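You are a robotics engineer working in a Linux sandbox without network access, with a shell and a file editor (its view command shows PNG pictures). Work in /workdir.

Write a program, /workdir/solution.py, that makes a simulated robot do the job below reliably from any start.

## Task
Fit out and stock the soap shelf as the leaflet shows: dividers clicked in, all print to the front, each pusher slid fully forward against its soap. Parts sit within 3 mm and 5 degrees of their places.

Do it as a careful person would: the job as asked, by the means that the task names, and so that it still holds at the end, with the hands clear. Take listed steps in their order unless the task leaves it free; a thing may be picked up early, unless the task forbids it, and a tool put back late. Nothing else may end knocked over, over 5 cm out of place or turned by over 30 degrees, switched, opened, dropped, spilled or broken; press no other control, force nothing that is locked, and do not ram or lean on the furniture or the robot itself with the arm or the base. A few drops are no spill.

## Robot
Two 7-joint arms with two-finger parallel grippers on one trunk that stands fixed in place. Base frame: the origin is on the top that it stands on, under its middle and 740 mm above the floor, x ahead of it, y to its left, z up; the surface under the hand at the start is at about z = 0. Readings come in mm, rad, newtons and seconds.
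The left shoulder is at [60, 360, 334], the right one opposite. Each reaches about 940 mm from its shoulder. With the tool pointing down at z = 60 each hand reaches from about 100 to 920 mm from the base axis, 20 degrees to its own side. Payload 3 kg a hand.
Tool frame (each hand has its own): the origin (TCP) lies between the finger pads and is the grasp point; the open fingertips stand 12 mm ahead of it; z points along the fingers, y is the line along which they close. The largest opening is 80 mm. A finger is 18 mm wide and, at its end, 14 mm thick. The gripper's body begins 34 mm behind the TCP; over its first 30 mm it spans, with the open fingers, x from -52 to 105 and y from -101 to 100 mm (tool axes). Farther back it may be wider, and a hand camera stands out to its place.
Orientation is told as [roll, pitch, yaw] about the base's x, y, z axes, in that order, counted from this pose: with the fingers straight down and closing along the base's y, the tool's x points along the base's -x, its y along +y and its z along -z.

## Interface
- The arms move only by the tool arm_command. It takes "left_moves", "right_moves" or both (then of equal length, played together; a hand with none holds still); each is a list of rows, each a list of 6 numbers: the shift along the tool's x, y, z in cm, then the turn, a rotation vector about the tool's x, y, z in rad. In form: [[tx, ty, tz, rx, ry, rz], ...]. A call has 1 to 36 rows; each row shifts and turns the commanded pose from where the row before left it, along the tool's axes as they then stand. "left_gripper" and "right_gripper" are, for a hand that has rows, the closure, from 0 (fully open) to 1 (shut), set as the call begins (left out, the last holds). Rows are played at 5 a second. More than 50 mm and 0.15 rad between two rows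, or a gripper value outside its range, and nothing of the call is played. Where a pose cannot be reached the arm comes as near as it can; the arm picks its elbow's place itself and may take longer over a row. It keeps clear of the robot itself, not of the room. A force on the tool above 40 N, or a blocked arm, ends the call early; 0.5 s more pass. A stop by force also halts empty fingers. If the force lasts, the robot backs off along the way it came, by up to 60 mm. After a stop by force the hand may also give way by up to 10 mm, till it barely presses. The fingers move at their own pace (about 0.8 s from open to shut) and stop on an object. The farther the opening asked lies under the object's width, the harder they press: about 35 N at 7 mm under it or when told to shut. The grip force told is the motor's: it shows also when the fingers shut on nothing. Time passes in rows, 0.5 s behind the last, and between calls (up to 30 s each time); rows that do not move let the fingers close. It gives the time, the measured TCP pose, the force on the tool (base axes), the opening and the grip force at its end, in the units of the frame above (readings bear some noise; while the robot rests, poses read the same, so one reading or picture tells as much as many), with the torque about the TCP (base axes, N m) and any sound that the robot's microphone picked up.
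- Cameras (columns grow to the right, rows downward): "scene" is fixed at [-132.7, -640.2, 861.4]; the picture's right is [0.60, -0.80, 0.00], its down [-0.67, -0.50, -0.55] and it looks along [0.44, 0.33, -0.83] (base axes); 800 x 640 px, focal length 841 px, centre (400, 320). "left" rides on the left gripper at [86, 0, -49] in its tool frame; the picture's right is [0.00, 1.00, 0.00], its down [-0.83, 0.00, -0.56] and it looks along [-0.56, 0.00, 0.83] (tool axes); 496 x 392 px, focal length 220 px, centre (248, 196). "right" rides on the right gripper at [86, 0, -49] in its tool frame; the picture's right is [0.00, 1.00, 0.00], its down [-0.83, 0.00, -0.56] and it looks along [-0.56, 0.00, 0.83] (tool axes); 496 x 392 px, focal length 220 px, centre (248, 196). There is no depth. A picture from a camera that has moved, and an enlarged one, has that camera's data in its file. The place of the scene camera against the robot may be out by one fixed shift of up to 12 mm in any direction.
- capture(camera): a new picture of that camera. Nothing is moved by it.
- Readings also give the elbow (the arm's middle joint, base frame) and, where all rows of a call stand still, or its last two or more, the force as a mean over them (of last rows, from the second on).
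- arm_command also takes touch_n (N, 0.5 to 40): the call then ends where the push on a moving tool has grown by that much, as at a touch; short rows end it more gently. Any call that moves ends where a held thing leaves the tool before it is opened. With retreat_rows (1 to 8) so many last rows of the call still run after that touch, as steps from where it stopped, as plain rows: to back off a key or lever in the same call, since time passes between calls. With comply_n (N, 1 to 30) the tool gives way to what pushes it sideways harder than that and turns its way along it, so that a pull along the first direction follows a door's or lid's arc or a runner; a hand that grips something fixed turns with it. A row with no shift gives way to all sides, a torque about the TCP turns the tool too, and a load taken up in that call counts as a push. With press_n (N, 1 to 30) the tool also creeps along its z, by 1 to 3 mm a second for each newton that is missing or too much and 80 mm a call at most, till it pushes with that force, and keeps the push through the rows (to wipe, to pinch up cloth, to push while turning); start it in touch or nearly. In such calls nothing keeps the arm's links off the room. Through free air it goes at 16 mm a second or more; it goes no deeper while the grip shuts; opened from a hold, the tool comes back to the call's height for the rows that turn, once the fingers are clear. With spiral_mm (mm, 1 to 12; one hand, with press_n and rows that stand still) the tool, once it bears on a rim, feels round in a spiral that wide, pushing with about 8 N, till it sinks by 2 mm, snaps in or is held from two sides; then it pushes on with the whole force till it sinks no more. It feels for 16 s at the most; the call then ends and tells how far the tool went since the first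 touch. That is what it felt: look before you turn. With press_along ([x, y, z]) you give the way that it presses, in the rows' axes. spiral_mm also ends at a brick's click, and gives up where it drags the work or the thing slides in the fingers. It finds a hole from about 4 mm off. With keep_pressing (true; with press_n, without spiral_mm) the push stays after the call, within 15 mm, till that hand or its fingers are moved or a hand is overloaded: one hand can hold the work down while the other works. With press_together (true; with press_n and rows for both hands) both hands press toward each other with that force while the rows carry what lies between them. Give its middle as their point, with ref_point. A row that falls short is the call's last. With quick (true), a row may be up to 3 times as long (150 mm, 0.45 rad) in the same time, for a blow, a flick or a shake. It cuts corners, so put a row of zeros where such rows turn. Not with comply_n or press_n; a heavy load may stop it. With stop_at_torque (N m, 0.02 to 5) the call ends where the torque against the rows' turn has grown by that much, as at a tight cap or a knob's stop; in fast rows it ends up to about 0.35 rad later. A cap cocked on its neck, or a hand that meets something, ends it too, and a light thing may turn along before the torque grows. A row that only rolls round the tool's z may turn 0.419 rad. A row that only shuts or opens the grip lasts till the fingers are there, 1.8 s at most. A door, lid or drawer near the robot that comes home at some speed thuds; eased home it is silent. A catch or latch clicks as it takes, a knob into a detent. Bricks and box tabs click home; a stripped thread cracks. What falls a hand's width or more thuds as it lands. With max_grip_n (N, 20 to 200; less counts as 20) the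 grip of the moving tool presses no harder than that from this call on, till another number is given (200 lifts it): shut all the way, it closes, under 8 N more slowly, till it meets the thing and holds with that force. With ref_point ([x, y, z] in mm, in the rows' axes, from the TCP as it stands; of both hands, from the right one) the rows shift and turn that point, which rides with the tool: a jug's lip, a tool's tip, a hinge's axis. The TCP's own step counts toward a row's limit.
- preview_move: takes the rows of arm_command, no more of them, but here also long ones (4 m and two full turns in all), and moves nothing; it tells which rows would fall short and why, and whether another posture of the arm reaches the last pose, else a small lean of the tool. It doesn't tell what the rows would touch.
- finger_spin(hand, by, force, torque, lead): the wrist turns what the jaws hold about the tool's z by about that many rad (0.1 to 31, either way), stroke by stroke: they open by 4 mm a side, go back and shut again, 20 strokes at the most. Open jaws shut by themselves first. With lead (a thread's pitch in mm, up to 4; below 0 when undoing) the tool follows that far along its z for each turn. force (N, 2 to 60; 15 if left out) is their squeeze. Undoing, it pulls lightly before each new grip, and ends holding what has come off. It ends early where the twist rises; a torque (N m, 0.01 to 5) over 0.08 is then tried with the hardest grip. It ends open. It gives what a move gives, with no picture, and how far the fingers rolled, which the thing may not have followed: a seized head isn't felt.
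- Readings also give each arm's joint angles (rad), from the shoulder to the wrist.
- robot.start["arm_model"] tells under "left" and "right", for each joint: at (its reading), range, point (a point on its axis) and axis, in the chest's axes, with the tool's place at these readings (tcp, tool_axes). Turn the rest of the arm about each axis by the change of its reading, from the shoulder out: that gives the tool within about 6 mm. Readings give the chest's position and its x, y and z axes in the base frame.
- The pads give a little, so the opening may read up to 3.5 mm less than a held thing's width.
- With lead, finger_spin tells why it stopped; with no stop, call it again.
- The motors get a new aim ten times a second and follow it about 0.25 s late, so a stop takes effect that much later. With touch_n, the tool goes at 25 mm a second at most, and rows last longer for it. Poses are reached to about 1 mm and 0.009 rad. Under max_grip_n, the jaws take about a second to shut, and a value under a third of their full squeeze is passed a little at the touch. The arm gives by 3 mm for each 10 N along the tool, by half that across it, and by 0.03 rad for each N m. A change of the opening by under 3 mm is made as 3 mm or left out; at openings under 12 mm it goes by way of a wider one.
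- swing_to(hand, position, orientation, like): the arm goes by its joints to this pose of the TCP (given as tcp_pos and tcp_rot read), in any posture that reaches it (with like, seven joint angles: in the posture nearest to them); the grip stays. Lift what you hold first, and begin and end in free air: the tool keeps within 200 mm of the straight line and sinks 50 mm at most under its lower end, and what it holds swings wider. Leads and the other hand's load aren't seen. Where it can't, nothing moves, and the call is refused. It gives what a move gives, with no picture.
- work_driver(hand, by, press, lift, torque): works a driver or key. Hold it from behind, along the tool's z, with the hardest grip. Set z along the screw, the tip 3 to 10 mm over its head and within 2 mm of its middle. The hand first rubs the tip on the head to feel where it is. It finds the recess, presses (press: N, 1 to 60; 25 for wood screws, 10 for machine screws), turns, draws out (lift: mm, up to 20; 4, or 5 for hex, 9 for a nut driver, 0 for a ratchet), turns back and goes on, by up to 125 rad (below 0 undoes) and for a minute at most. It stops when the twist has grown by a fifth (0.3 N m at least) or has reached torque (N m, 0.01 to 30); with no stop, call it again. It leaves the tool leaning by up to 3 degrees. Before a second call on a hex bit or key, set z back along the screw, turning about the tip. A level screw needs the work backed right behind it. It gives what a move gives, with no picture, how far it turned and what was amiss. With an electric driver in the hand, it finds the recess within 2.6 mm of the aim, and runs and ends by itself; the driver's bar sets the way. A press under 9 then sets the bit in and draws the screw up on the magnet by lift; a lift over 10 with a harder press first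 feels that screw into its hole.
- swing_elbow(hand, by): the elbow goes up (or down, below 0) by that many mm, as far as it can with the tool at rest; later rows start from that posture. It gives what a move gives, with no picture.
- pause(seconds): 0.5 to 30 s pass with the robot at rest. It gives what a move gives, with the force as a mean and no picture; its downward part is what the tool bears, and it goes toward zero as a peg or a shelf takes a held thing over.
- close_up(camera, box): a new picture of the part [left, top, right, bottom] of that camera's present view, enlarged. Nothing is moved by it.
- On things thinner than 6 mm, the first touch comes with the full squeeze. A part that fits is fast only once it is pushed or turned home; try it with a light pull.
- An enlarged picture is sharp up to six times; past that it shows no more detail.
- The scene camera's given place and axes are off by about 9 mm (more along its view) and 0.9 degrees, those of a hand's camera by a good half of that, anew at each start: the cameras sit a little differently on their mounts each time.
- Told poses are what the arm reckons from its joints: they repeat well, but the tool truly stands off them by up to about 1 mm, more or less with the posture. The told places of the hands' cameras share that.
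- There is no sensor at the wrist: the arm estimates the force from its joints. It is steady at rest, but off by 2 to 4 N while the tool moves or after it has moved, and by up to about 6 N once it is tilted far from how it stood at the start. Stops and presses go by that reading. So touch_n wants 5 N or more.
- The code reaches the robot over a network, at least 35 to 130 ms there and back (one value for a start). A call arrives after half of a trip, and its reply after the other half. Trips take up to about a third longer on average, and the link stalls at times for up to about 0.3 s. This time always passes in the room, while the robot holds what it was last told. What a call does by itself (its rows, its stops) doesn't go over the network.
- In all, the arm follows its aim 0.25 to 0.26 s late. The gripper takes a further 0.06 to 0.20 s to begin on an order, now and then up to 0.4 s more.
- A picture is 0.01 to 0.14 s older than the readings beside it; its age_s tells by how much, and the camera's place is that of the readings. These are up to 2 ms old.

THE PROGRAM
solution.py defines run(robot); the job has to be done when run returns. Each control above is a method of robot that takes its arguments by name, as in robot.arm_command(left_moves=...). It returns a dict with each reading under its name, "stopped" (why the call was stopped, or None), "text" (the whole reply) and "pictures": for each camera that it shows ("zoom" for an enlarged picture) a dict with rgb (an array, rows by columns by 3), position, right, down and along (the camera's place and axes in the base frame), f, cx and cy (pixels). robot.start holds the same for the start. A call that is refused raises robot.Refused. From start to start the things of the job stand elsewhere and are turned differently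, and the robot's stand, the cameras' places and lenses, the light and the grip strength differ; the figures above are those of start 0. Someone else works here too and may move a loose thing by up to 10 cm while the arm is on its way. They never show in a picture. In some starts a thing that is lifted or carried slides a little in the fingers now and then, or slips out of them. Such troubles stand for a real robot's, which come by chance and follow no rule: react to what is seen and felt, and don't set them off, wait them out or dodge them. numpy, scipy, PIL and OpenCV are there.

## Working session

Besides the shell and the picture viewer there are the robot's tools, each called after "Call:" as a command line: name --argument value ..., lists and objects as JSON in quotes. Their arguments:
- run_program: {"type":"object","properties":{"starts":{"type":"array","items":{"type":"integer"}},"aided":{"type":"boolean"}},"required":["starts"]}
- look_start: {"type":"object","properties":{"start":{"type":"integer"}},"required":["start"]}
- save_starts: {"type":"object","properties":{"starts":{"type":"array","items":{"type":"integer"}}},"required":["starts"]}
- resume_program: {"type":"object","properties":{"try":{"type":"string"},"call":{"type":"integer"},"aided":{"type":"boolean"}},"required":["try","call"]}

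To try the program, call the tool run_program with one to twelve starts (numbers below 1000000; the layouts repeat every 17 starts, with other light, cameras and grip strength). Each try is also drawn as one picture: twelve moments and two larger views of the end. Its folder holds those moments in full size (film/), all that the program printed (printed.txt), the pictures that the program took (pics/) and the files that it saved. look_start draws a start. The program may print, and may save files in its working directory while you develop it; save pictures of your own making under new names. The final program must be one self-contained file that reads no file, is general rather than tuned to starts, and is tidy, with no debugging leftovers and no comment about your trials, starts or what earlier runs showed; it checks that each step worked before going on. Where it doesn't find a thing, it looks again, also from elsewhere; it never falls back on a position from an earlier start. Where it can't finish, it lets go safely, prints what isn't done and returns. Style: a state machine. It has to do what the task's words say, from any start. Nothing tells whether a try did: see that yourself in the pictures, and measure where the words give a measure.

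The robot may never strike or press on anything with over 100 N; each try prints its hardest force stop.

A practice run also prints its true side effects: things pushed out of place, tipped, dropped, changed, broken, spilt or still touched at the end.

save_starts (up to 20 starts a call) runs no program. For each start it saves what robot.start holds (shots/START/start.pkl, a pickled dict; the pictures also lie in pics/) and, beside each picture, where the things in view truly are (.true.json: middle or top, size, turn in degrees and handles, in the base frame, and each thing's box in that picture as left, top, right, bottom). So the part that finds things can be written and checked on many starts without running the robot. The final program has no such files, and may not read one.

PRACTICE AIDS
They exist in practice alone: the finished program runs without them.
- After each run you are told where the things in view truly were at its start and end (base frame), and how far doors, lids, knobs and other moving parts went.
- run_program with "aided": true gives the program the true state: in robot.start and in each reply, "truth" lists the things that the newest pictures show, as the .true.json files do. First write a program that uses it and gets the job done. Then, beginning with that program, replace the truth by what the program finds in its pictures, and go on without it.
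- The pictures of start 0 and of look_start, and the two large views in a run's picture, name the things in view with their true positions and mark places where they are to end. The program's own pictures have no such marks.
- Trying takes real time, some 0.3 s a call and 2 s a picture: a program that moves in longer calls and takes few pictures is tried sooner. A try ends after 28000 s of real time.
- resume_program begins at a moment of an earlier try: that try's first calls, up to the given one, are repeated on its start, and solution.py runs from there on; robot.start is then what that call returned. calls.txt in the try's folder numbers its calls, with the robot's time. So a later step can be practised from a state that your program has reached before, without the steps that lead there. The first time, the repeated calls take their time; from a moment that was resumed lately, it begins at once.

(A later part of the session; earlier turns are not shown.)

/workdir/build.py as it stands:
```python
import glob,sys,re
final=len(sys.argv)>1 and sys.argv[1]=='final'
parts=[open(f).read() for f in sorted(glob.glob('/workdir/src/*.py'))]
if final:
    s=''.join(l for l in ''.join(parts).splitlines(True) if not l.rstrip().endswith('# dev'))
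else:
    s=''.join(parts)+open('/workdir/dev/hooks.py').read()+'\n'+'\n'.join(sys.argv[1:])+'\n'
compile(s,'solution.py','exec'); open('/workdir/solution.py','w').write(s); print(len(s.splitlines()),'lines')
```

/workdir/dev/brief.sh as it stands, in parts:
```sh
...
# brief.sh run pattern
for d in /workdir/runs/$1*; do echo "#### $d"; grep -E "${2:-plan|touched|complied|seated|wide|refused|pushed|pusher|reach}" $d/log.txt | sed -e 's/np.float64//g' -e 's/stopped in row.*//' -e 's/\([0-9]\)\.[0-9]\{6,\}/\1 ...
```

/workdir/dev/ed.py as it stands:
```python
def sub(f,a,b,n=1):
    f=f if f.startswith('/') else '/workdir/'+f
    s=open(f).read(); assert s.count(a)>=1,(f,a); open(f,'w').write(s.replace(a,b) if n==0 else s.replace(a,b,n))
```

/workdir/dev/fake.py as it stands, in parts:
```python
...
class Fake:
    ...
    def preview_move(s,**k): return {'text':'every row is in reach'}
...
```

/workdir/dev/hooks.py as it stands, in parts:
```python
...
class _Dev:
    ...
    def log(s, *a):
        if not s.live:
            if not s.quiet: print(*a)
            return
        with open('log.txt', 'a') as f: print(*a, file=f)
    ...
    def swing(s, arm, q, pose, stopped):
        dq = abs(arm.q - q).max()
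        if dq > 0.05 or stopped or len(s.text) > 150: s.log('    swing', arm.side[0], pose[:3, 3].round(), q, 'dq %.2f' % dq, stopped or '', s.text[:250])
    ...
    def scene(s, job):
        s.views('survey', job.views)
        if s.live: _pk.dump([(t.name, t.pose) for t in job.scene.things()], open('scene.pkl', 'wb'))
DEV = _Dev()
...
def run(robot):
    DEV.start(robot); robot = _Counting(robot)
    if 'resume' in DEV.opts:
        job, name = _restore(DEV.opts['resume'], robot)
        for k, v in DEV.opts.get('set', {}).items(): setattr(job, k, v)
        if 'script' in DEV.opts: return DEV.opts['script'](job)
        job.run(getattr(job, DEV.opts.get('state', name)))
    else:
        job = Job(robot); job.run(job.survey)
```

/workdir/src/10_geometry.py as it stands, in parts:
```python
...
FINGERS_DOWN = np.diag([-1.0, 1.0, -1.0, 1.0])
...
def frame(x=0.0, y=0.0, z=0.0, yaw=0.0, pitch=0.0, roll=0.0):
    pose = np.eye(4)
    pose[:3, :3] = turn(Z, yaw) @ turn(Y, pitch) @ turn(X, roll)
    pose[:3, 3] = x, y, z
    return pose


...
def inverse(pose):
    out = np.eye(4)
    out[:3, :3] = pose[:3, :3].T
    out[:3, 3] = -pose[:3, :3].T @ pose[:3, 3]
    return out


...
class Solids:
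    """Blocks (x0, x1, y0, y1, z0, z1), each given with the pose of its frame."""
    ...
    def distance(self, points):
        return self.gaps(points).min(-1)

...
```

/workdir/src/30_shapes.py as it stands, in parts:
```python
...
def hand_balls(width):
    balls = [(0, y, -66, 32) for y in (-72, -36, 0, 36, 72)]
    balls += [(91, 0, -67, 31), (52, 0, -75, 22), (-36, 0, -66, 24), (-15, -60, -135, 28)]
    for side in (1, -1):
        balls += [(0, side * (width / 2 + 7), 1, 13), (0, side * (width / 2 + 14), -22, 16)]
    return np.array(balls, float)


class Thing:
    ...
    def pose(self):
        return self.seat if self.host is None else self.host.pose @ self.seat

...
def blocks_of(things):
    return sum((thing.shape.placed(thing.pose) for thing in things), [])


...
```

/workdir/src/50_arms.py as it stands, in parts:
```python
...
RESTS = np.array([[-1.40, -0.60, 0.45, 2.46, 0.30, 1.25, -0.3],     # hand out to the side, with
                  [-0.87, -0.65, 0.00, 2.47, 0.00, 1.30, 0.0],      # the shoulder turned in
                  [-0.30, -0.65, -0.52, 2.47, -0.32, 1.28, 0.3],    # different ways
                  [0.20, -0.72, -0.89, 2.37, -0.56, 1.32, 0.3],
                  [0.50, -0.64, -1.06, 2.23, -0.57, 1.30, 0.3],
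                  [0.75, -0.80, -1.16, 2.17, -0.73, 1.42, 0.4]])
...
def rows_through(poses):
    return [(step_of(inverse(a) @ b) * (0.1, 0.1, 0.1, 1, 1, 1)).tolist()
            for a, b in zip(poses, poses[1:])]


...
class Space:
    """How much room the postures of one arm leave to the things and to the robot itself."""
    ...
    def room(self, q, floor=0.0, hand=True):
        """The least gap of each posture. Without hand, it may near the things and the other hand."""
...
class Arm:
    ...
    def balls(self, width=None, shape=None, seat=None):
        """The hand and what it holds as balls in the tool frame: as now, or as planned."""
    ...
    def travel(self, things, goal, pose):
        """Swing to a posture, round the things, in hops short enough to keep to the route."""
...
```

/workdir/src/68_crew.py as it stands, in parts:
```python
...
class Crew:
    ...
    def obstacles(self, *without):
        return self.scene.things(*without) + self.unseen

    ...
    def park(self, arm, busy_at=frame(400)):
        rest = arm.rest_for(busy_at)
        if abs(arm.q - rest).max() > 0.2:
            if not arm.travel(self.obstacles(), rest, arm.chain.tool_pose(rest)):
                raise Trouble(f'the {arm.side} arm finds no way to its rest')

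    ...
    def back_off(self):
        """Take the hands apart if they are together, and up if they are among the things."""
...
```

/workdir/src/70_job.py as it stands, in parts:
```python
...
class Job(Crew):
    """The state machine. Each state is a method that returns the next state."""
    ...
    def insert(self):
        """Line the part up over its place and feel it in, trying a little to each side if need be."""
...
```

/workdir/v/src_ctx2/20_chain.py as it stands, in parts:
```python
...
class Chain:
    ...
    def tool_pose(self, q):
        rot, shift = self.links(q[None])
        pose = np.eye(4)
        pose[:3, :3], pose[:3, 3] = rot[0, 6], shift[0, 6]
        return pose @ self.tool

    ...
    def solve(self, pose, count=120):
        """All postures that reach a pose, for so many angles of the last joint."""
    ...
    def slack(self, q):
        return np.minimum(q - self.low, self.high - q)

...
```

```bash
cd /workdir && cat >> dev/hooks.py <<'EOF'
_print = print
def print(*a, **k):
    if DEV.live and 'file' not in k:
        DEV.log('PRINT', *a)
        if not str(a[0]).endswith('trying again'): _print(*a)
    else: _print(*a, **k)
EOF
for s in 9 13 1 2; do echo "#### $s"; grep -E "plan|TROUBLE|SLID|OFF|onward|hunt|found" runs/024_start$s/log.txt | sed -e 's/np.float64//g' | awk '!/shelf is not/ || c++<2' | tail -n +13 | grep -v "plan divider\|plan front" | cut -c1-150 | head -32; done
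```

```text
#### 9
   TRUE divider d [  -0.5   34.9 -122.5] tilt 0 believed 0.3 OFF
   TRUE divider d [   2.  -266.7 -120.1] tilt 0 believed 0.2 OFF
   TRUE divider d [  -0.5 -264.5  -34.2] tilt 0 believed 0.4 OFF
  plan ocean soap [304. 420.] first ocean soap cost 3.0 [('right', 'Z/X o24 l12 a0', 0, 125), ('right', 'Z/X o24 l12 a0', 0, 109)]
   TRUE ocean soap d [-0.4  2.6  0.1] tilt 0 believed 0.3 OFF
  plan lemon soap [352. 317.] first lemon soap cost 1.5 [('right', 'Z/x o24 l12 a0', 0, 125), ('right', 'Z/x o24 l12 a0', 0, 109)]
  plan rose soap [419. 639.] first rose soap cost 3.0 [('left', 'Z/X o24 l24 a0', 0, 125), ('left', 'Z/X o24 l24 a0', 0, 109)]
  plan rose soap [307. 507.] second rose soap cost 3.1 [('left', 'Z/X o17 l12 a0', 0, 125), ('left', 'Z/X o17 l12 a0', 0, 109)]
  plan ocean soap [601. 338.] second ocean soap cost 4.1 [('left', 'Z/Y o24 l-12 a8', 0, 125), ('left', 'Z/Y o24 l-12 a8', 0, 109)]
  plan lemon soap [233. 352.] second lemon soap cost 8.8 [('left', 'Z/X o17 l12 a0', 0, 50), ('left', 'Z/X o17 l12 a0', 0, 109)]
refused it found no way there; nothing moved [ 2.24  0.1  -2.42  2.69 -2.4  -0.5  -2.65] [ 2.29  0.11 -2.71  2.91 -2.63 -0.48 -2.53]
refused it found no way there; nothing moved [ 1.08 -0.21 -1.24  2.52  2.08 -0.46 -1.23] [ 1.15 -0.45 -1.18  2.9   2.68 -0.47 -1.21]
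refused it found no way there; nothing moved [ 1.11 -0.55 -1.09  2.59  2.42 -0.47 -1.38] [ 1.15 -0.45 -1.18  2.9   2.68 -0.47 -1.21]
refused it found no way there; nothing moved [ 1.72 -0.61 -0.69  2.92  2.43 -0.37 -1.68] [ 1.15 -0.45 -1.18  2.9   2.68 -0.47 -1.21]
refused it found no way there; nothing moved [ 1.69 -0.5  -0.44  2.89  2.28 -0.46 -1.2 ] [ 1.15 -0.45 -1.18  2.9   2.68 -0.47 -1.21]
refused it found no way there; nothing moved [ 1.81 -0.45 -0.85  2.87  2.51 -0.4  -1.22] [ 1.15 -0.45 -1.18  2.9   2.68 -0.47 -1.21]
refused it found no way there; nothing moved [ 1.22 -0.81 -0.56  2.93  2.46 -0.36 -0.93] [ 1.15 -0.45 -1.18  2.9   2.68 -0.47 -1.21]
  plan lemon soap [233. 352.] second lemon soap cost 9.0 [('left', 'Z/x o17 l-12 a0', 0, 50), ('left', 'Z/x o17 l-12 a0', 0, 109)]
refused it found no way there; nothing moved [ 0.71 -0.32 -0.83  2.88  1.92 -0.41  1.58] [ 1.13 -0.42 -1.18  2.9   2.73 -0.46  1.86]
refused it found no way there; nothing moved [ 1.1  -0.36 -1.05  2.79  2.65 -0.38  1.96] [ 1.13 -0.42 -1.18  2.9   2.73 -0.46  1.86]
refused it found no way there; nothing moved [ 1.87  0.29 -2.39  2.54 -2.07 -0.48  0.74] [ 2.32  0.11 -2.74  2.91 -2.63 -0.48  0.62]
refused it found no way there; nothing moved [ 1.87  0.18 -2.5   2.56 -2.39 -0.49  0.66] [ 2.32  0.11 -2.74  2.91 -2.63 -0.48  0.62]
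refused it found no way there; nothing moved [ 2.24  0.22 -2.65  2.69 -2.33 -0.29  0.54] [ 2.32  0.11 -2.74  2.91 -2.63 -0.48  0.62]
  plan lemon soap [233. 352.] second lemon soap cost 9.3 [('right', 'Z/X o17 l-12 a0', 0, 20), ('right', 'Z/X o17 l-12 a0', 0, 109)]
refused it found no way there; nothing moved [ 0.25  0.9   1.13  1.73 -1.07  0.78  0.35] [ 0.53  1.17  1.07  1.54 -1.19  0.93  0.39]
  plan lemon soap [233. 352.] second lemon soap cost 9.8 [('right', 'Z/X o17 l-24 a14', 0, 20), ('right', 'Z/X o17 l-24 a14', 0, 109)]
refused it found no way there; nothing moved [ 0.25  0.9   1.13  1.73 -1.07  0.78  0.35] [ 0.6   0.92  0.76  1.75 -1.1   0.44  0.47]
refused it found no way there; nothing moved [ 0.29  0.72  0.97  1.72 -1.01  0.4   0.65] [ 0.6   0.92  0.76  1.75 -1.1   0.44  0.47]
refused it found no way there; nothing moved [ 0.66  0.31  0.54  1.7  -1.15  0.37  0.58] [ 0.6   0.92  0.76  1.75 -1.1   0.44  0.47]
refused it found no way there; nothing moved [ 0.65  0.63  0.59  1.74 -0.75  0.39  0.5 ] [ 0.6   0.92  0.76  1.75 -1.1   0.44  0.47]
refused it found no way there; nothing moved [ 0.62  0.77  0.73  1.56 -1.22  0.65  0.4 ] [ 0.6   0.92  0.76  1.75 -1.1   0.44  0.47]
refused it found no way there; nothing moved [ 0.62  0.77  0.73  1.56 -1.22  0.65  0.4 ] [ 0.81  0.79  0.51  1.8  -0.74  0.29  0.28]
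#### 13
   TRUE divider d [  -0.6   35.3 -121.2] tilt 0 believed 0.2 OFF
   TRUE divider d [ -42.5 -267.3 -121.7] tilt 0 believed 0.2 OFF
   TRUE divider d [ -41.4 -268.   -31.4] tilt 0 believed 0.3 OFF
  plan ocean soap [432. 467.] first ocean soap cost 0.4 [('left', 'Z/X o24 l0 a0', 0, 125), ('left', 'Z/X o24 l0 a0', 0, 109)]
  plan lemon soap [241. 312.] first lemon soap cost 2.8 [('right', 'Z/X o24 l-24 a0', 0, 125), ('right', 'Z/X o24 l-24 a0', 0, 109)]
  plan rose soap [270. 407.] first rose soap cost 3.1 [('right', 'Z/X o24 l24 a0', 0, 125), ('right', 'Z/X o24 l24 a0', 0, 109)]
   TRUE rose soap d [ 1.4  2.1 -0.1] tilt 0 believed 0.2 OFF
  plan ocean soap [165. 219.] second ocean soap cost 2.8 [('right', 'Z/Y o24 l-12 a0', 0, 125), ('right', 'Z/Y o24 l-12 a0', 0, 109)]
TROUBLE the shelf is not where it was
TROUBLE the shelf is not where it was
  plan lemon soap [389. 246.] second lemon soap cost 1.8 [('right', 'Z/x o17 l0 a0', 0, 125), ('right', 'Z/x o17 l0 a0', 0, 109)]
  plan rose soap [ 56. 209.] second rose soap cost 18.6 [('right', 'Z/y o24 l-36 a0', 0, 125), ('left', 'Y/X o24 l0 a0', 0, 0), ('right', 'Z/x o17 l0 
  onward [('left', 'Y/X o24 l0 a0', 0, 0), ('right', 'Z/x o17 l0 a0', 0, 109)]
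  onward [('right', 'Z/x o17 l0 a0', 0, 109)]
  plan ocean ticket [ 245. -362.] ocean ticket cost 4.1 [('left', 'Z/y o5 l5 a0', 0, 121), ('left', 'Z/y o5 l5 a0', 2, 113)]
refused it found no way there; nothing moved [ 0.25  0.26  0.48  1.78 -0.27  1.19 -1.14] [ 1.05  0.84  0.42  1.3  -0.45  1.08 -1.42]
refused it found no way there; nothing moved [ 0.45  0.46  0.46  1.62 -0.34  1.18 -1.49] [ 1.05  0.84  0.42  1.3  -0.45  1.08 -1.42]
refused it found no way there; nothing moved [ 0.78  0.47  0.28  1.24 -0.44  1.26 -1.49] [ 1.05  0.84  0.42  1.3  -0.45  1.08 -1.42]
refused it found no way there; nothing moved [ 0.85  0.78  0.29  1.24 -0.33  1.28 -1.2 ] [ 1.05  0.84  0.42  1.3  -0.45  1.08 -1.42]
   TRUE ocean ticket d [ 2.5  0.2 -0.2] tilt 1 believed 0.1 OFF
refused it found no way there; nothing moved [ 1.22 -0.59 -0.62  2.81 -0.91  0.83 -1.76] [ 1.32 -1.21 -1.33  2.94 -1.26  1.26 -2.03]
refused it found no way there; nothing moved [ 1.2  -0.96 -0.86  2.88 -1.22  0.84 -2.  ] [ 1.32 -1.21 -1.33  2.94 -1.26  1.26 -2.03]
refused it found no way there; nothing moved [ 1.1  -1.1  -1.04  2.63 -1.11  1.12 -2.27] [ 1.32 -1.21 -1.33  2.94 -1.26  1.26 -2.03]
refused it found no way there; nothing moved [ 1.08 -1.27 -1.15  2.95 -1.13  1.23 -1.93] [ 1.32 -1.21 -1.33  2.94 -1.26  1.26 -2.03]
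refused it found no way there; nothing moved [-1.6   1.49  1.82  2.36 -1.3   1.44 -2.01] [-1.77  1.45  1.75  2.93 -1.37  1.49 -1.98]
refused it found no way there; nothing moved [-1.75  1.45  1.78  2.59 -1.33  1.48 -2.25] [-1.79  1.55  1.8   2.9  -1.34  1.61 -2.13]
refused it found no way there; nothing moved [-1.9   1.3   1.81  2.53 -1.26  1.22 -2.15] [-1.77  1.3   1.98  2.91 -1.38  1.55 -1.97]
refused it found no way there; nothing moved [-1.78  1.38  1.73  2.74 -1.36  1.1  -2.04] [-1.77  1.45  1.75  2.93 -1.37  1.49 -1.98]
refused it found no way there; nothing moved [-1.65  1.35  1.95  2.83 -1.4   1.2  -1.85] [-1.57  1.4   1.82  2.92 -1.52  1.52 -1.97]
refused it found no way there; nothing moved [ 0.65 -1.1  -0.58  2.83 -1.46  1.48 -1.89] [ 1.41 -1.66 -1.43  2.92 -1.45  1.69 -1.95]
refused it found no way there; nothing moved [ 0.79 -1.26 -0.88  2.88 -1.43  1.5  -2.17] [ 1.41 -1.66 -1.43  2.92 -1.45  1.69 -1.95]
refused it found no way there; nothing moved [ 1.1  -1.44 -1.26  2.63 -1.45  1.59 -2.12] [ 1.41 -1.66 -1.43  2.92 -1.45  1.69 -1.95]
#### 1
   TRUE divider d [  -1.9   36.8 -121.3] tilt 0 believed 0.3 OFF
   TRUE divider d [ -34.2 -270.4 -121.1] tilt 0 believed 0.1 OFF
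   TRUE divider d [ -33.5 -269.7  -33.6] tilt 0 believed 0.1 OFF
   TRUE divider d [-2.4 -0.3 -0.9] tilt 0 believed 0.1 OFF
   TRUE front stop d [-0.6  2.4 -1.1] tilt 0 believed 0.3 OFF
refused it found no way there; nothing moved [-0.93 -0.3   1.45  2.46  0.08  1.04 -1.57] [-0.79  0.12  1.59  2.39 -0.27  0.91 -2.19]
refused it found no way there; nothing moved [-0.77 -0.12  1.46  2.29  0.03  0.84 -1.94] [-0.7   0.21  1.54  2.42 -0.38  0.84 -2.52]
  plan ocean soap [235. 194.] first ocean soap cost 1.7 [('right', 'Z/x o24 l0 a14', 0, 125), ('right', 'Z/x o24 l0 a14', 0, 109)]
   SLID
  plan lemon soap [478. 395.] first lemon soap cost 1.5 [('left', 'Z/X o24 l0 a0', 0, 125), ('left', 'Z/X o24 l0 a0', 0, 109)]
   TRUE lemon soap d [ 0.   3.1 -0.3] tilt 0 believed 0.2 OFF
   TRUE lemon soap d [ 0.2  2.8 -0.6] tilt 1 believed 0.2 OFF
  plan rose soap [163. 193.] first rose soap cost 2.8 [('right', 'Z/x o24 l12 a0', 0, 125), ('right', 'Z/x o24 l12 a0', 0, 109)]
  plan ocean soap [496.  53.] second ocean soap cost 1.4 [('left', 'Z/X o17 l0 a0', 0, 125), ('left', 'Z/X o17 l0 a0', 0, 109)]
   TRUE ocean soap d [0.2 3.  0. ] tilt 0 believed 0.3 OFF
   TRUE ocean soap d [-0.5  2.3 -1. ] tilt 0 believed 0.3 OFF
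  plan lemon soap [273. 298.] second lemon soap cost 2.4 [('right', 'Z/x o17 l0 a0', 0, 125), ('right', 'Z/x o17 l0 a0', 0, 109)]
  plan rose soap [305. 142.] second rose soap cost 2.3 [('right', 'Z/X o17 l0 a0', 0, 125), ('right', 'Z/X o17 l0 a0', 0, 109)]
  plan rose ticket [ 289. -451.] rose ticket cost 3.6 [('right', 'Z/Y o13 l-10 a0', 0, 121), ('right', 'Z/Y o13 l-10 a0', 0, 113)]
  plan ocean ticket [ 249. -457.] ocean ticket cost 12.5 [('right', 'Z/y o9 l10 a0', 0, 32), ('right', 'Z/y o9 l10 a0', 0, 113)]
refused it found no way there; nothing moved [-1.74 -0.09  0.85  2.75 -2.74 -0.23 -1.28] [-1.51  0.38  1.29  2.74 -2.18  0.33 -1.23]
refused it found no way there; nothing moved [-1.25  1.04  1.82  2.82 -1.53  1.19 -1.29] [-1.11  1.13  1.85  2.98 -1.41  1.24 -1.21]
refused it found no way there; nothing moved [-1.25  1.04  1.82  2.82 -1.53  1.19 -1.29] [-1.3   1.25  1.82  2.92 -1.57  1.33 -1.26]
refused it found no way there; nothing moved [-1.25  1.04  1.82  2.82 -1.53  1.19 -1.29] [-1.26  0.82  2.02  2.99 -1.24  0.93 -1.29]
TROUBLE the shelf is not where it was
refused it found no way there; nothing moved [ 1.39 -0.93 -1.13  2.78 -1.09  1.22 -0.73] [ 2.05 -1.14 -1.29  2.97 -1.42  1.26 -1.21]
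refused it found no way there; nothing moved [ 1.51 -0.95 -1.17  2.87 -1.17  1.19 -1.18] [ 2.05 -1.14 -1.29  2.97 -1.42  1.26 -1.21]
refused it found no way there; nothing moved [ 1.95 -0.88 -1.12  2.8  -1.01  1.36 -1.3 ] [ 2.05 -1.14 -1.29  2.97 -1.42  1.26 -1.21]
refused it found no way there; nothing moved [ 1.82 -0.9  -1.08  2.68 -1.35  1.16 -1.37] [ 2.05 -1.14 -1.29  2.97 -1.42  1.26 -1.21]
refused it found no way there; nothing moved [ 1.82 -0.9  -1.08  2.68 -1.35  1.16 -1.37] [ 2.12 -1.46 -1.39  2.97 -1.54  1.57 -1.18]
refused it found no way there; nothing moved [ 1.91 -1.2  -1.12  2.84 -1.58  1.11 -1.35] [ 2.12 -1.46 -1.39  2.97 -1.54  1.57 -1.18]
refused it found no way there; nothing moved [ 1.85 -1.31 -1.46  2.67 -1.68  1.16 -1.3 ] [ 2.12 -1.46 -1.39  2.97 -1.54  1.57 -1.18]
#### 2
refused it found no way there; nothing moved [ 1.    0.54  0.29  1.04 -0.29  1.45 -1.49] [ 1.33  1.1  -0.04  0.76 -0.18  1.22 -1.84]
refused it found no way there; nothing moved [ 1.06  0.99  0.34  1.03 -0.19  1.26 -1.66] [ 1.33  1.1  -0.04  0.76 -0.18  1.22 -1.84]
refused it found no way there; nothing moved [ 1.06  1.07  0.05  0.72 -0.11  1.12 -1.67] [ 1.33  1.1  -0.04  0.76 -0.18  1.22 -1.84]
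refused it found no way there; nothing moved [ 1.06  1.07  0.05  0.72 -0.11  1.12 -1.67] [ 1.48  1.13 -0.39  0.76  0.17  1.21 -1.95]
refused it found no way there; nothing moved [ 1.11  1.08 -0.08  0.74 -0.05  1.19 -2.02] [ 1.48  1.13 -0.39  0.76  0.17  1.21 -1.95]
refused it found no way there; nothing moved [ 1.13  1.04 -0.4   0.5  -0.12  1.11 -2.02] [ 1.48  1.13 -0.39  0.76  0.17  1.21 -1.95]
refused it found no way there; nothing moved [ 1.26  1.1  -0.34  0.71  0.27  1.1  -1.95] [ 1.48  1.13 -0.39  0.76  0.17  1.21 -1.95]
refused it found no way there; nothing moved [ 1.26  1.1  -0.34  0.71  0.27  1.1  -1.95] [ 1.16  1.14  0.38  0.74 -0.57  1.27 -1.74]
refused it found no way there; nothing moved [ 1.17  1.04 -0.02  0.76 -0.26  1.4  -1.82] [ 1.16  1.14  0.38  0.74 -0.57  1.27 -1.74]
refused it found no way there; nothing moved [ 1.02  1.01 -0.06  0.53 -0.52  1.22 -1.83] [ 1.16  1.14  0.38  0.74 -0.57  1.27 -1.74]
refused it found no way there; nothing moved [ 1.15  1.04  0.24  0.52 -0.3   1.13 -1.96] [ 1.16  1.14  0.38  0.74 -0.57  1.27 -1.74]
refused it found no way there; nothing moved [ 1.12  0.63 -0.01  1.57 -0.08  0.92  1.13] [ 1.36  1.11 -0.1   0.76 -0.12  1.2   1.28]
refused it found no way there; nothing moved [ 1.03  0.62  0.11  1.04 -0.25  1.12  1.23] [ 1.36  1.11 -0.1   0.76 -0.12  1.2   1.28]
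refused it found no way there; nothing moved [ 1.27  0.66 -0.14  0.69 -0.26  1.26  1.23] [ 1.36  1.11 -0.1   0.76 -0.12  1.2   1.28]
refused it found no way there; nothing moved [ 1.24  0.94 -0.1   0.78  0.09  1.16  1.27] [ 1.36  1.11 -0.1   0.76 -0.12  1.2   1.28]
refused it found no way there; nothing moved [ 1.24  0.94 -0.1   0.78  0.09  1.16  1.27] [ 1.52  1.16 -0.47  0.76  0.25  1.21  1.17]
refused it found no way there; nothing moved [ 1.35  1.11 -0.46  0.56  0.07  1.2   1.11] [ 1.52  1.16 -0.47  0.76  0.25  1.21  1.17]
refused it found no way there; nothing moved [ 1.35  1.11 -0.46  0.56  0.07  1.2   1.11] [ 1.18  1.14  0.32  0.74 -0.51  1.25  1.39]
refused it found no way there; nothing moved [ 1.24  1.05 -0.15  0.7  -0.29  1.44  1.26] [ 1.18  1.14  0.32  0.74 -0.51  1.25  1.39]
refused it found no way there; nothing moved [ 1.08  1.26  0.2   0.52 -0.    1.47  1.24] [ 1.18  1.14  0.32  0.74 -0.51  1.25  1.39]
refused it found no way there; nothing moved [ 1.08  0.92  0.09  0.59 -0.18  1.31  1.34] [ 1.18  1.14  0.32  0.74 -0.51  1.25  1.39]
refused it found no way there; nothing moved [ 1.07  1.08  0.12  0.7  -0.45  0.88  1.4 ] [ 1.18  1.14  0.32  0.74 -0.51  1.25  1.39]
refused it found no way there; nothing moved [ 0.98  1.14  0.5   0.86 -0.58  1.06  1.08] [ 1.18  1.14  0.32  0.74 -0.51  1.25  1.39]
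refused it found no way there; nothing moved [-1.66 -1.1   2.16  0.93  0.41  1.24  0.96] [-1.55 -1.2   2.47  0.75  0.45  1.24  1.12]
refused it found no way there; nothing moved [-1.67 -1.01  2.45  0.96  0.55  1.19  1.03] [-1.55 -1.2   2.47  0.75  0.45  1.24  1.12]
TROUBLE the divider has slipped out of the left hand
   hunt [(0.54, 0.86), (0.52, 0.83), (0.54, 0.86), (0.54, 0.85), (0.52, 0.84), (-1.4, 0.31), (0.54, 0.83)]
   fit 011 hunt sup 0.86 n 1356 d [ 0.8  -0.33 -0.17] [ -8.4 -10.6   6.3]
  found divider (array([ 307.8, -346. ,    4.7]), -4.3)
   hunt [(0.38, 0.9), (0.38, 0.9), (0.38, 0.9), (0.38, 0.9), (0.38, 0.9), (0.38, 0.9)]
   fit 015 hunt sup 0.90 n 1394 d [-0.32  0.09 -5.5 ] [36.5 -7.1  4.9]
  found divider (array([ 307.5, -346.1,    4.8]), -4.4)
```

```bash
cd /workdir && grep -n "swing_to" runs/024_start2/calls.txt | sed -n '60,66p' | cut -c1-420; grep -c . runs/024_start2/calls.txt; grep -i -m3 "preview" runs/024_start2/calls.txt | cut -c1-200; grep -h "   preview" runs/024_*/log.txt | cut -c1-260 | head; for s in 9 13 1 2; do grep -c refused runs/024_start$s/log.txt; done
```

```text
93:93 138.4 s swing_to
94:94 140.2 s swing_to
95:95 141.5 s swing_to
96:96 142.6 s swing_to
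97:97 144.8 s swing_to
98:98 146.4 s swing_to
99:99 147.7 s swing_to
1062
110 166.5 s preview_move
122 182.2 s preview_move
161 237.1 s preview_move
   preview left hand would fall short: row 3, 4, 5, 6 (row 3: the arm would meet the robot's body; short by 5.0 mm and 0.0 rad; another posture of the arm reaches the last pose)
   preview left hand would fall short: row 3, 4, 5, 6 (row 3: the arm would meet the robot's body; short by 4.0 mm and 0.0 rad; another posture of the arm reaches the last pose)
   preview left hand would fall short: row 1, 2, 3 (row 1: the arm would meet the robot's body; short by 7.0 mm and 0.0 rad; no clear posture reaches the last pose from here; it does with the tool turned by [-0.
   preview left hand would fall short: row 1, 2, 3 (row 1: the arm would meet the robot's body; short by 6.0 mm and 0.0 rad; no clear posture reaches the last pose from here; it does with the tool turned by [-0.
   preview left hand would fall short: row 1, 2, 3 (row 1: the arm would meet the robot's body; short by 5.0 mm and 0.0 rad; no clear posture reaches the last pose from here; it does with the tool turned by [0.0
   preview left hand would fall short: row 1, 2, 3 (row 1: the arm would meet the robot's body; short by 5.0 mm and 0.0 rad; no clear posture reaches the last pose from here; it does with the tool turned by [0.0
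   preview left hand would fall short: row 1, 2, 3 (row 1: the arm would meet the robot's body; short by 6.0 mm and 0.0 rad; no clear posture reaches the last pose from here; it does with the tool turned by [0.0
   preview left hand would fall short: row 1, 2, 3 (row 1: the arm would meet the robot's body; short by 5.0 mm and 0.0 rad; no clear posture reaches the last pose from here; it does with the tool turned by [0.0
   preview left hand would fall short: row 1, 2, 3 (row 1: the arm would meet the robot's body; short by 11.0 mm and 0.0 rad; no clear posture reaches the last pose from here; it does with the tool turned by [0.
57
18
20
52
```

```bash
cd /workdir && cat > dev/x6.py <<'EOF'
def probe(job):
    rng = np.random.default_rng(DEV.opts['seed'] + int(abs(job.arms[0].q[0] + job.scene.rack.pose[0, 3]) * 100)); data = []; t0 = _time.time()
    post = [t for t in job.scene.fixtures if t.name in ('post', 'boom', 'arm base')]
    things = [t for t in job.scene.things() if t not in post]
    def rooms(arm, q):
        sp = Space(arm, post, hand_balls(80)); a = sp.room(q, -999)
        c, r = arm.chain.balls(q, hand_balls(80)); return a, np.minimum((Solids(blocks_of(things)).distance(c[:, 4:]) - r[4:]).min(1), (c[:, 4:, 2] - r[4:]).min(1) - 60)
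    for n in range(DEV.opts['count']):
        if _time.time() - t0 > DEV.opts['secs']: break
        if n % 12 == 0:
            arm = job.arms[rng.integers(2)]
            try: job.park(arm)
            except Trouble: pass
            rest = RESTS[rng.integers(1, 6)]
            try: arm.other.travel(job.obstacles(), rest, arm.other.chain.tool_pose(rest))
            except Trouble: pass
        for _ in range(300):
            T = frame(rng.uniform(30, 340), rng.uniform(-600, 600), rng.uniform(100, 260), rng.uniform(0, 7)) @ frame(pitch=rng.normal(0, .25)) @ FINGERS_DOWN
            q = arm.chain.solve(T, 30); q = q[arm.chain.slack(q).min(1) > 0.1]
            if not len(q): continue
            q = q[[rng.integers(len(q))]]; a, b = rooms(arm, q)
            if not (-35 < a[0] < 0 and b[0] > 20): continue
            line = [q[0]]
            for k in range(25):
                d = np.eye(7) * 0.02; g = (rooms(arm, line[-1] + d)[0] - rooms(arm, line[-1] - d)[0]) / 0.04
                if np.linalg.norm(g) < 20: break
                line.append(line[-1] + g / (g @ g) * 6)
                if rooms(arm, line[-1][None])[0][0] > 60: break
            line = np.array(line[::-1]); a, b = rooms(arm, line)
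            if a[0] > 45 and b.min() > 15 and arm.chain.slack(line).min() > 0.06: break
        else: continue
        try:
            if not arm.travel(job.obstacles(), line[0], arm.chain.tool_pose(line[0])): data.append(dict(side=arm.side, other=arm.other.q, ok=[], bad=line[0], why='travel')); continue
            rec = dict(side=arm.side, other=arm.other.q, ok=[], bad=None, why=None); data.append(rec); start = arm.q.copy(); rec['start'] = start
            poses = [arm.pose @ inverse(arm.chain.tool_pose(arm.q)) @ arm.chain.tool_pose(x) for x in line]
            rec['preview'] = arm.robot.preview_move(**{arm.side + '_moves': rows_through([arm.pose] + poses[1:])})['text'][:260]; rec['poses'] = [arm.chain.tool_pose(x) for x in line]
            for x in line[1:]:
                try: arm.swing(x, arm.chain.tool_pose(x))
                except arm.robot.Refused as why: rec['bad'], rec['why'] = x, str(why); break
                if abs(arm.q - x).max() > 0.06: rec['bad'], rec['why'], rec['got'] = x, 'other posture', arm.q.copy(); break
                rec['ok'].append(arm.q.copy())
            try: arm.swing(start, arm.chain.tool_pose(start))
            except arm.robot.Refused as why: rec['back'] = str(why)
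        except Trouble as why: DEV.log('TROUBLE', why); job.back_off()
        _pk.dump(data, open('probe.pkl', 'wb'))
EOF
python3 - <<'EOF'
import sys; sys.path.insert(0,'/workdir/dev')
from ed import sub
sub('dev/hooks.py','''        job = Job(robot); job.run(job.survey)''','''        job = Job(robot)
        if 'script' in DEV.opts:
            state = job.survey
            while state != job.next_step: state = state()
            return DEV.opts['script'](job)
        job.run(job.survey)''')
EOF
python3 build.py "$(cat dev/x6.py)" "DEV.opts=dict(script=probe,seed=1,count=400,secs=700)"
```

```text
2506 lines
```

Call:
run_program --starts '[1,13,15]'

```text
start 1: the program ran to its end; ended at 2518 s after 2290 calls; force stops 0; side effects: none; picture: runs/025_start1/film.png
truly, at the start (base frame, mm): front stop middle [367.0, -438.0, 27.0], turned -81.0 degrees; rose soap ticket middle [288.0, -450.0, 21.0], turned -81.0 degrees; rose soap box middle [304.0, 142.0, 44.0], turned 93.0 degrees; rose soap box middle [162.0, 192.0, 44.0], turned 69.0 degrees; front stop middle [407.0, -432.0, 27.0], turned -81.0 degrees; lemon soap ticket middle [328.0, -444.0, 21.0], turned -81.0 degrees; lemon soap box middle [272.0, 298.0, 44.0], turned -121.0 degrees; lemon soap box middle [476.0, 396.0, 44.0], turned 169.0 degrees; front stop middle [446.0, -425.0, 27.0], turned -81.0 degrees; ocean soap ticket middle [249.0, -457.0, 21.0], turned -81.0 degrees; ocean soap box middle [495.0, 54.0, 44.0], turned -32.0 degrees; ocean soap box middle [234.0, 194.0, 44.0], turned -80.0 degrees; offer sign middle [423.0, 216.0, 82.0], turned -73.0 degrees; divider middle [316.0, -221.0, 30.0], turned -89.0 degrees; divider middle [317.0, -257.0, 30.0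], turned -89.0 degrees; divider middle [317.0, -293.0, 30.0], turned -89.0 degrees
truly, at the end (base frame, mm): front stop middle [367.0, -438.0, 27.0], turned -81.0 degrees; rose soap ticket middle [288.0, -450.0, 21.0], turned -81.0 degrees; rose soap box middle [304.0, 142.0, 44.0], turned 93.0 degrees; rose soap box middle [162.0, 192.0, 44.0], turned 69.0 degrees; front stop middle [407.0, -432.0, 27.0], turned -81.0 degrees; lemon soap ticket middle [328.0, -444.0, 21.0], turned -81.0 degrees; lemon soap box middle [272.0, 298.0, 44.0], turned -121.0 degrees; lemon soap box middle [476.0, 396.0, 44.0], turned 169.0 degrees; front stop middle [446.0, -425.0, 27.0], turned -81.0 degrees; ocean soap ticket middle [249.0, -457.0, 21.0], turned -81.0 degrees; ocean soap box middle [495.0, 54.0, 44.0], turned -32.0 degrees; ocean soap box middle [234.0, 194.0, 44.0], turned -80.0 degrees; offer sign middle [423.0, 216.0, 82.0], turned -73.0 degrees; divider middle [316.0, -221.0, 30.0], turned -89.0 degrees; divider middle [317.0, -257.0, 30.0], turned -89.0 degrees; divider middle [317.0, -293.0, 30.0], turned -89.0 degrees

start 13: the program ran to its end; ended at 2204 s after 1822 calls; force stops 0; side effects: none; picture: runs/025_start13/film.png
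truly, at the start (base frame, mm): front stop middle [364.0, -342.0, 27.0], turned -81.0 degrees; rose soap ticket middle [285.0, -355.0, 21.0], turned -81.0 degrees; rose soap box middle [56.0, 208.0, 44.0], turned -166.0 degrees; rose soap box middle [269.0, 407.0, 44.0], turned -32.0 degrees; front stop middle [404.0, -335.0, 27.0], turned -81.0 degrees; lemon soap ticket middle [325.0, -348.0, 21.0], turned -81.0 degrees; lemon soap box middle [388.0, 246.0, 44.0], turned -172.0 degrees; lemon soap box middle [241.0, 312.0, 44.0], turned 116.0 degrees; front stop middle [443.0, -328.0, 27.0], turned -81.0 degrees; ocean soap ticket middle [246.0, -361.0, 21.0], turned -81.0 degrees; ocean soap box middle [164.0, 219.0, 44.0], turned 73.0 degrees; ocean soap box middle [431.0, 468.0, 44.0], turned -39.0 degrees; offer sign middle [583.0, 295.0, 82.0], turned -74.0 degrees; divider middle [307.0, -119.0, 30.0], turned -75.0 degrees; divider middle [316.0, -154.0, 30.0], turned -75.0 degrees; divider middle [326.0, -189.0, 30.0], turned -75.0 degrees
truly, at the end (base frame, mm): front stop middle [364.0, -342.0, 27.0], turned -81.0 degrees; rose soap ticket middle [285.0, -355.0, 21.0], turned -81.0 degrees; rose soap box middle [56.0, 208.0, 44.0], turned -166.0 degrees; rose soap box middle [269.0, 407.0, 44.0], turned -32.0 degrees; front stop middle [404.0, -335.0, 27.0], turned -81.0 degrees; lemon soap ticket middle [325.0, -348.0, 21.0], turned -81.0 degrees; lemon soap box middle [388.0, 246.0, 44.0], turned -172.0 degrees; lemon soap box middle [241.0, 312.0, 44.0], turned 116.0 degrees; front stop middle [443.0, -328.0, 27.0], turned -81.0 degrees; ocean soap ticket middle [246.0, -361.0, 21.0], turned -81.0 degrees; ocean soap box middle [164.0, 219.0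, 44.0], turned 73.0 degrees; ocean soap box middle [431.0, 468.0, 44.0], turned -39.0 degrees; offer sign middle [583.0, 295.0, 82.0], turned -74.0 degrees; divider middle [307.0, -119.0, 30.0], turned -75.0 degrees; divider middle [316.0, -154.0, 30.0], turned -75.0 degrees; divider middle [326.0, -189.0, 30.0], turned -75.0 degrees

start 15: the program ran to its end; ended at 2346 s after 2078 calls; force stops 0; side effects: none; picture: runs/025_start15/film.png
truly, at the start (base frame, mm): front stop middle [370.0, -336.0, 27.0], turned -91.0 degrees; rose soap ticket middle [290.0, -335.0, 21.0], turned -91.0 degrees; rose soap box middle [517.0, 379.0, 44.0], turned 168.0 degrees; rose soap box middle [253.0, 456.0, 44.0], turned 87.0 degrees; front stop middle [410.0, -337.0, 27.0], turned -91.0 degrees; lemon soap ticket middle [330.0, -335.0, 21.0], turned -91.0 degrees; lemon soap box middle [295.0, 267.0, 44.0], turned 107.0 degrees; lemon soap box middle [369.0, 454.0, 44.0], turned 124.0 degrees; front stop middle [450.0, -337.0, 27.0], turned -91.0 degrees; ocean soap ticket middle [250.0, -334.0, 21.0], turned -91.0 degrees; ocean soap box middle [399.0, 167.0, 44.0], turned 103.0 degrees; ocean soap box middle [171.0, 71.0, 44.0], turned 132.0 degrees; offer sign middle [451.0, 285.0, 82.0], turned -90.0 degrees; divider middle [318.0, -153.0, 30.0], turned -93.0 degrees; divider middle [316.0, -189.0, 30.0], turned -93.0 degrees; divider middle [314.0, -225.0, 30.0], turned -93.0 degrees
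truly, at the end (base frame, mm): front stop middle [370.0, -336.0, 27.0], turned -91.0 degrees; rose soap ticket middle [290.0, -335.0, 21.0], turned -91.0 degrees; rose soap box middle [517.0, 379.0, 44.0], turned 168.0 degrees; rose soap box middle [253.0, 456.0, 44.0], turned 87.0 degrees; front stop middle [410.0, -337.0, 27.0], turned -91.0 degrees; lemon soap ticket middle [330.0, -335.0, 21.0], turned -91.0 degrees; lemon soap box middle [295.0, 267.0, 44.0], turned 107.0 degrees; lemon soap box middle [369.0, 454.0, 44.0], turned 124.0 degrees; front stop middle [450.0, -337.0, 27.0], turned -91.0 degrees; ocean soap ticket middle [250.0, -334.0, 21.0], turned -91.0 degrees; ocean soap box middle [399.0, 167.0, 44.0], turned 103.0 degrees; ocean soap box middle [171.0, 71.0, 44.0], turned 132.0 degrees; offer sign middle [451.0, 285.0, 82.0], turned -90.0 degrees; divider middle [318.0, -153.0, 30.0], turned -93.0 degrees; divider middle [316.0, -189.0, 30.0], turned -93.0 degrees; divider middle [314.0, -225.0, 30.0], turned -93.0 degrees
```

```bash
cd /workdir && wc -l src/*.py dev/*.py && cat build.py
```

```text
    18 src/00_head.py
   128 src/10_geometry.py
   119 src/20_chain.py
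   227 src/30_shapes.py
   399 src/40_vision.py
   126 src/45_fallen.py
   279 src/50_arms.py
   258 src/60_scene.py
   252 src/65_plans.py
    96 src/68_crew.py
   445 src/70_job.py
     5 src/90_run.py
     3 dev/ed.py
    23 dev/fake.py
   107 dev/hooks.py
    19 dev/meas.py
    18 dev/mont.py
    30 dev/off.py
     7 dev/show.py
     7 dev/snap.py
     8 dev/t1.py
    20 dev/t10.py
    12 dev/t11.py
    19 dev/t12.py
     6 dev/t13.py
     9 dev/t14.py
    51 dev/t2.py
     6 dev/t20.py
     5 dev/t21.py
     9 dev/t22.py
    13 dev/t23.py
    22 dev/t24.py
    20 dev/t25.py
    14 dev/t26.py
    16 dev/t27.py
     7 dev/t28.py
    17 dev/t29.py
    20 dev/t3.py
    35 dev/t4.py
     7 dev/t5.py
    13 dev/t6.py
     4 dev/t7.py
    34 dev/t8.py
    62 dev/t9.py
    25 dev/x1.py
    29 dev/x2.py
    40 dev/x3.py
    26 dev/x4.py
    35 dev/x5.py
    45 dev/x6.py
  3195 total
import glob,sys,re
final=len(sys.argv)>1 and sys.argv[1]=='final'
parts=[open(f).read() for f in sorted(glob.glob('/workdir/src/*.py'))]
if final:
    s=''.join(l for l in ''.join(parts).splitlines(True) if not l.rstrip().endswith('# dev'))
else:
    s=''.join(parts)+open('/workdir/dev/hooks.py').read()+'\n'+'\n'.join(sys.argv[1:])+'\n'
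compile(s,'solution.py','exec'); open('/workdir/solution.py','w').write(s); print(len(s.splitlines()),'lines')
```

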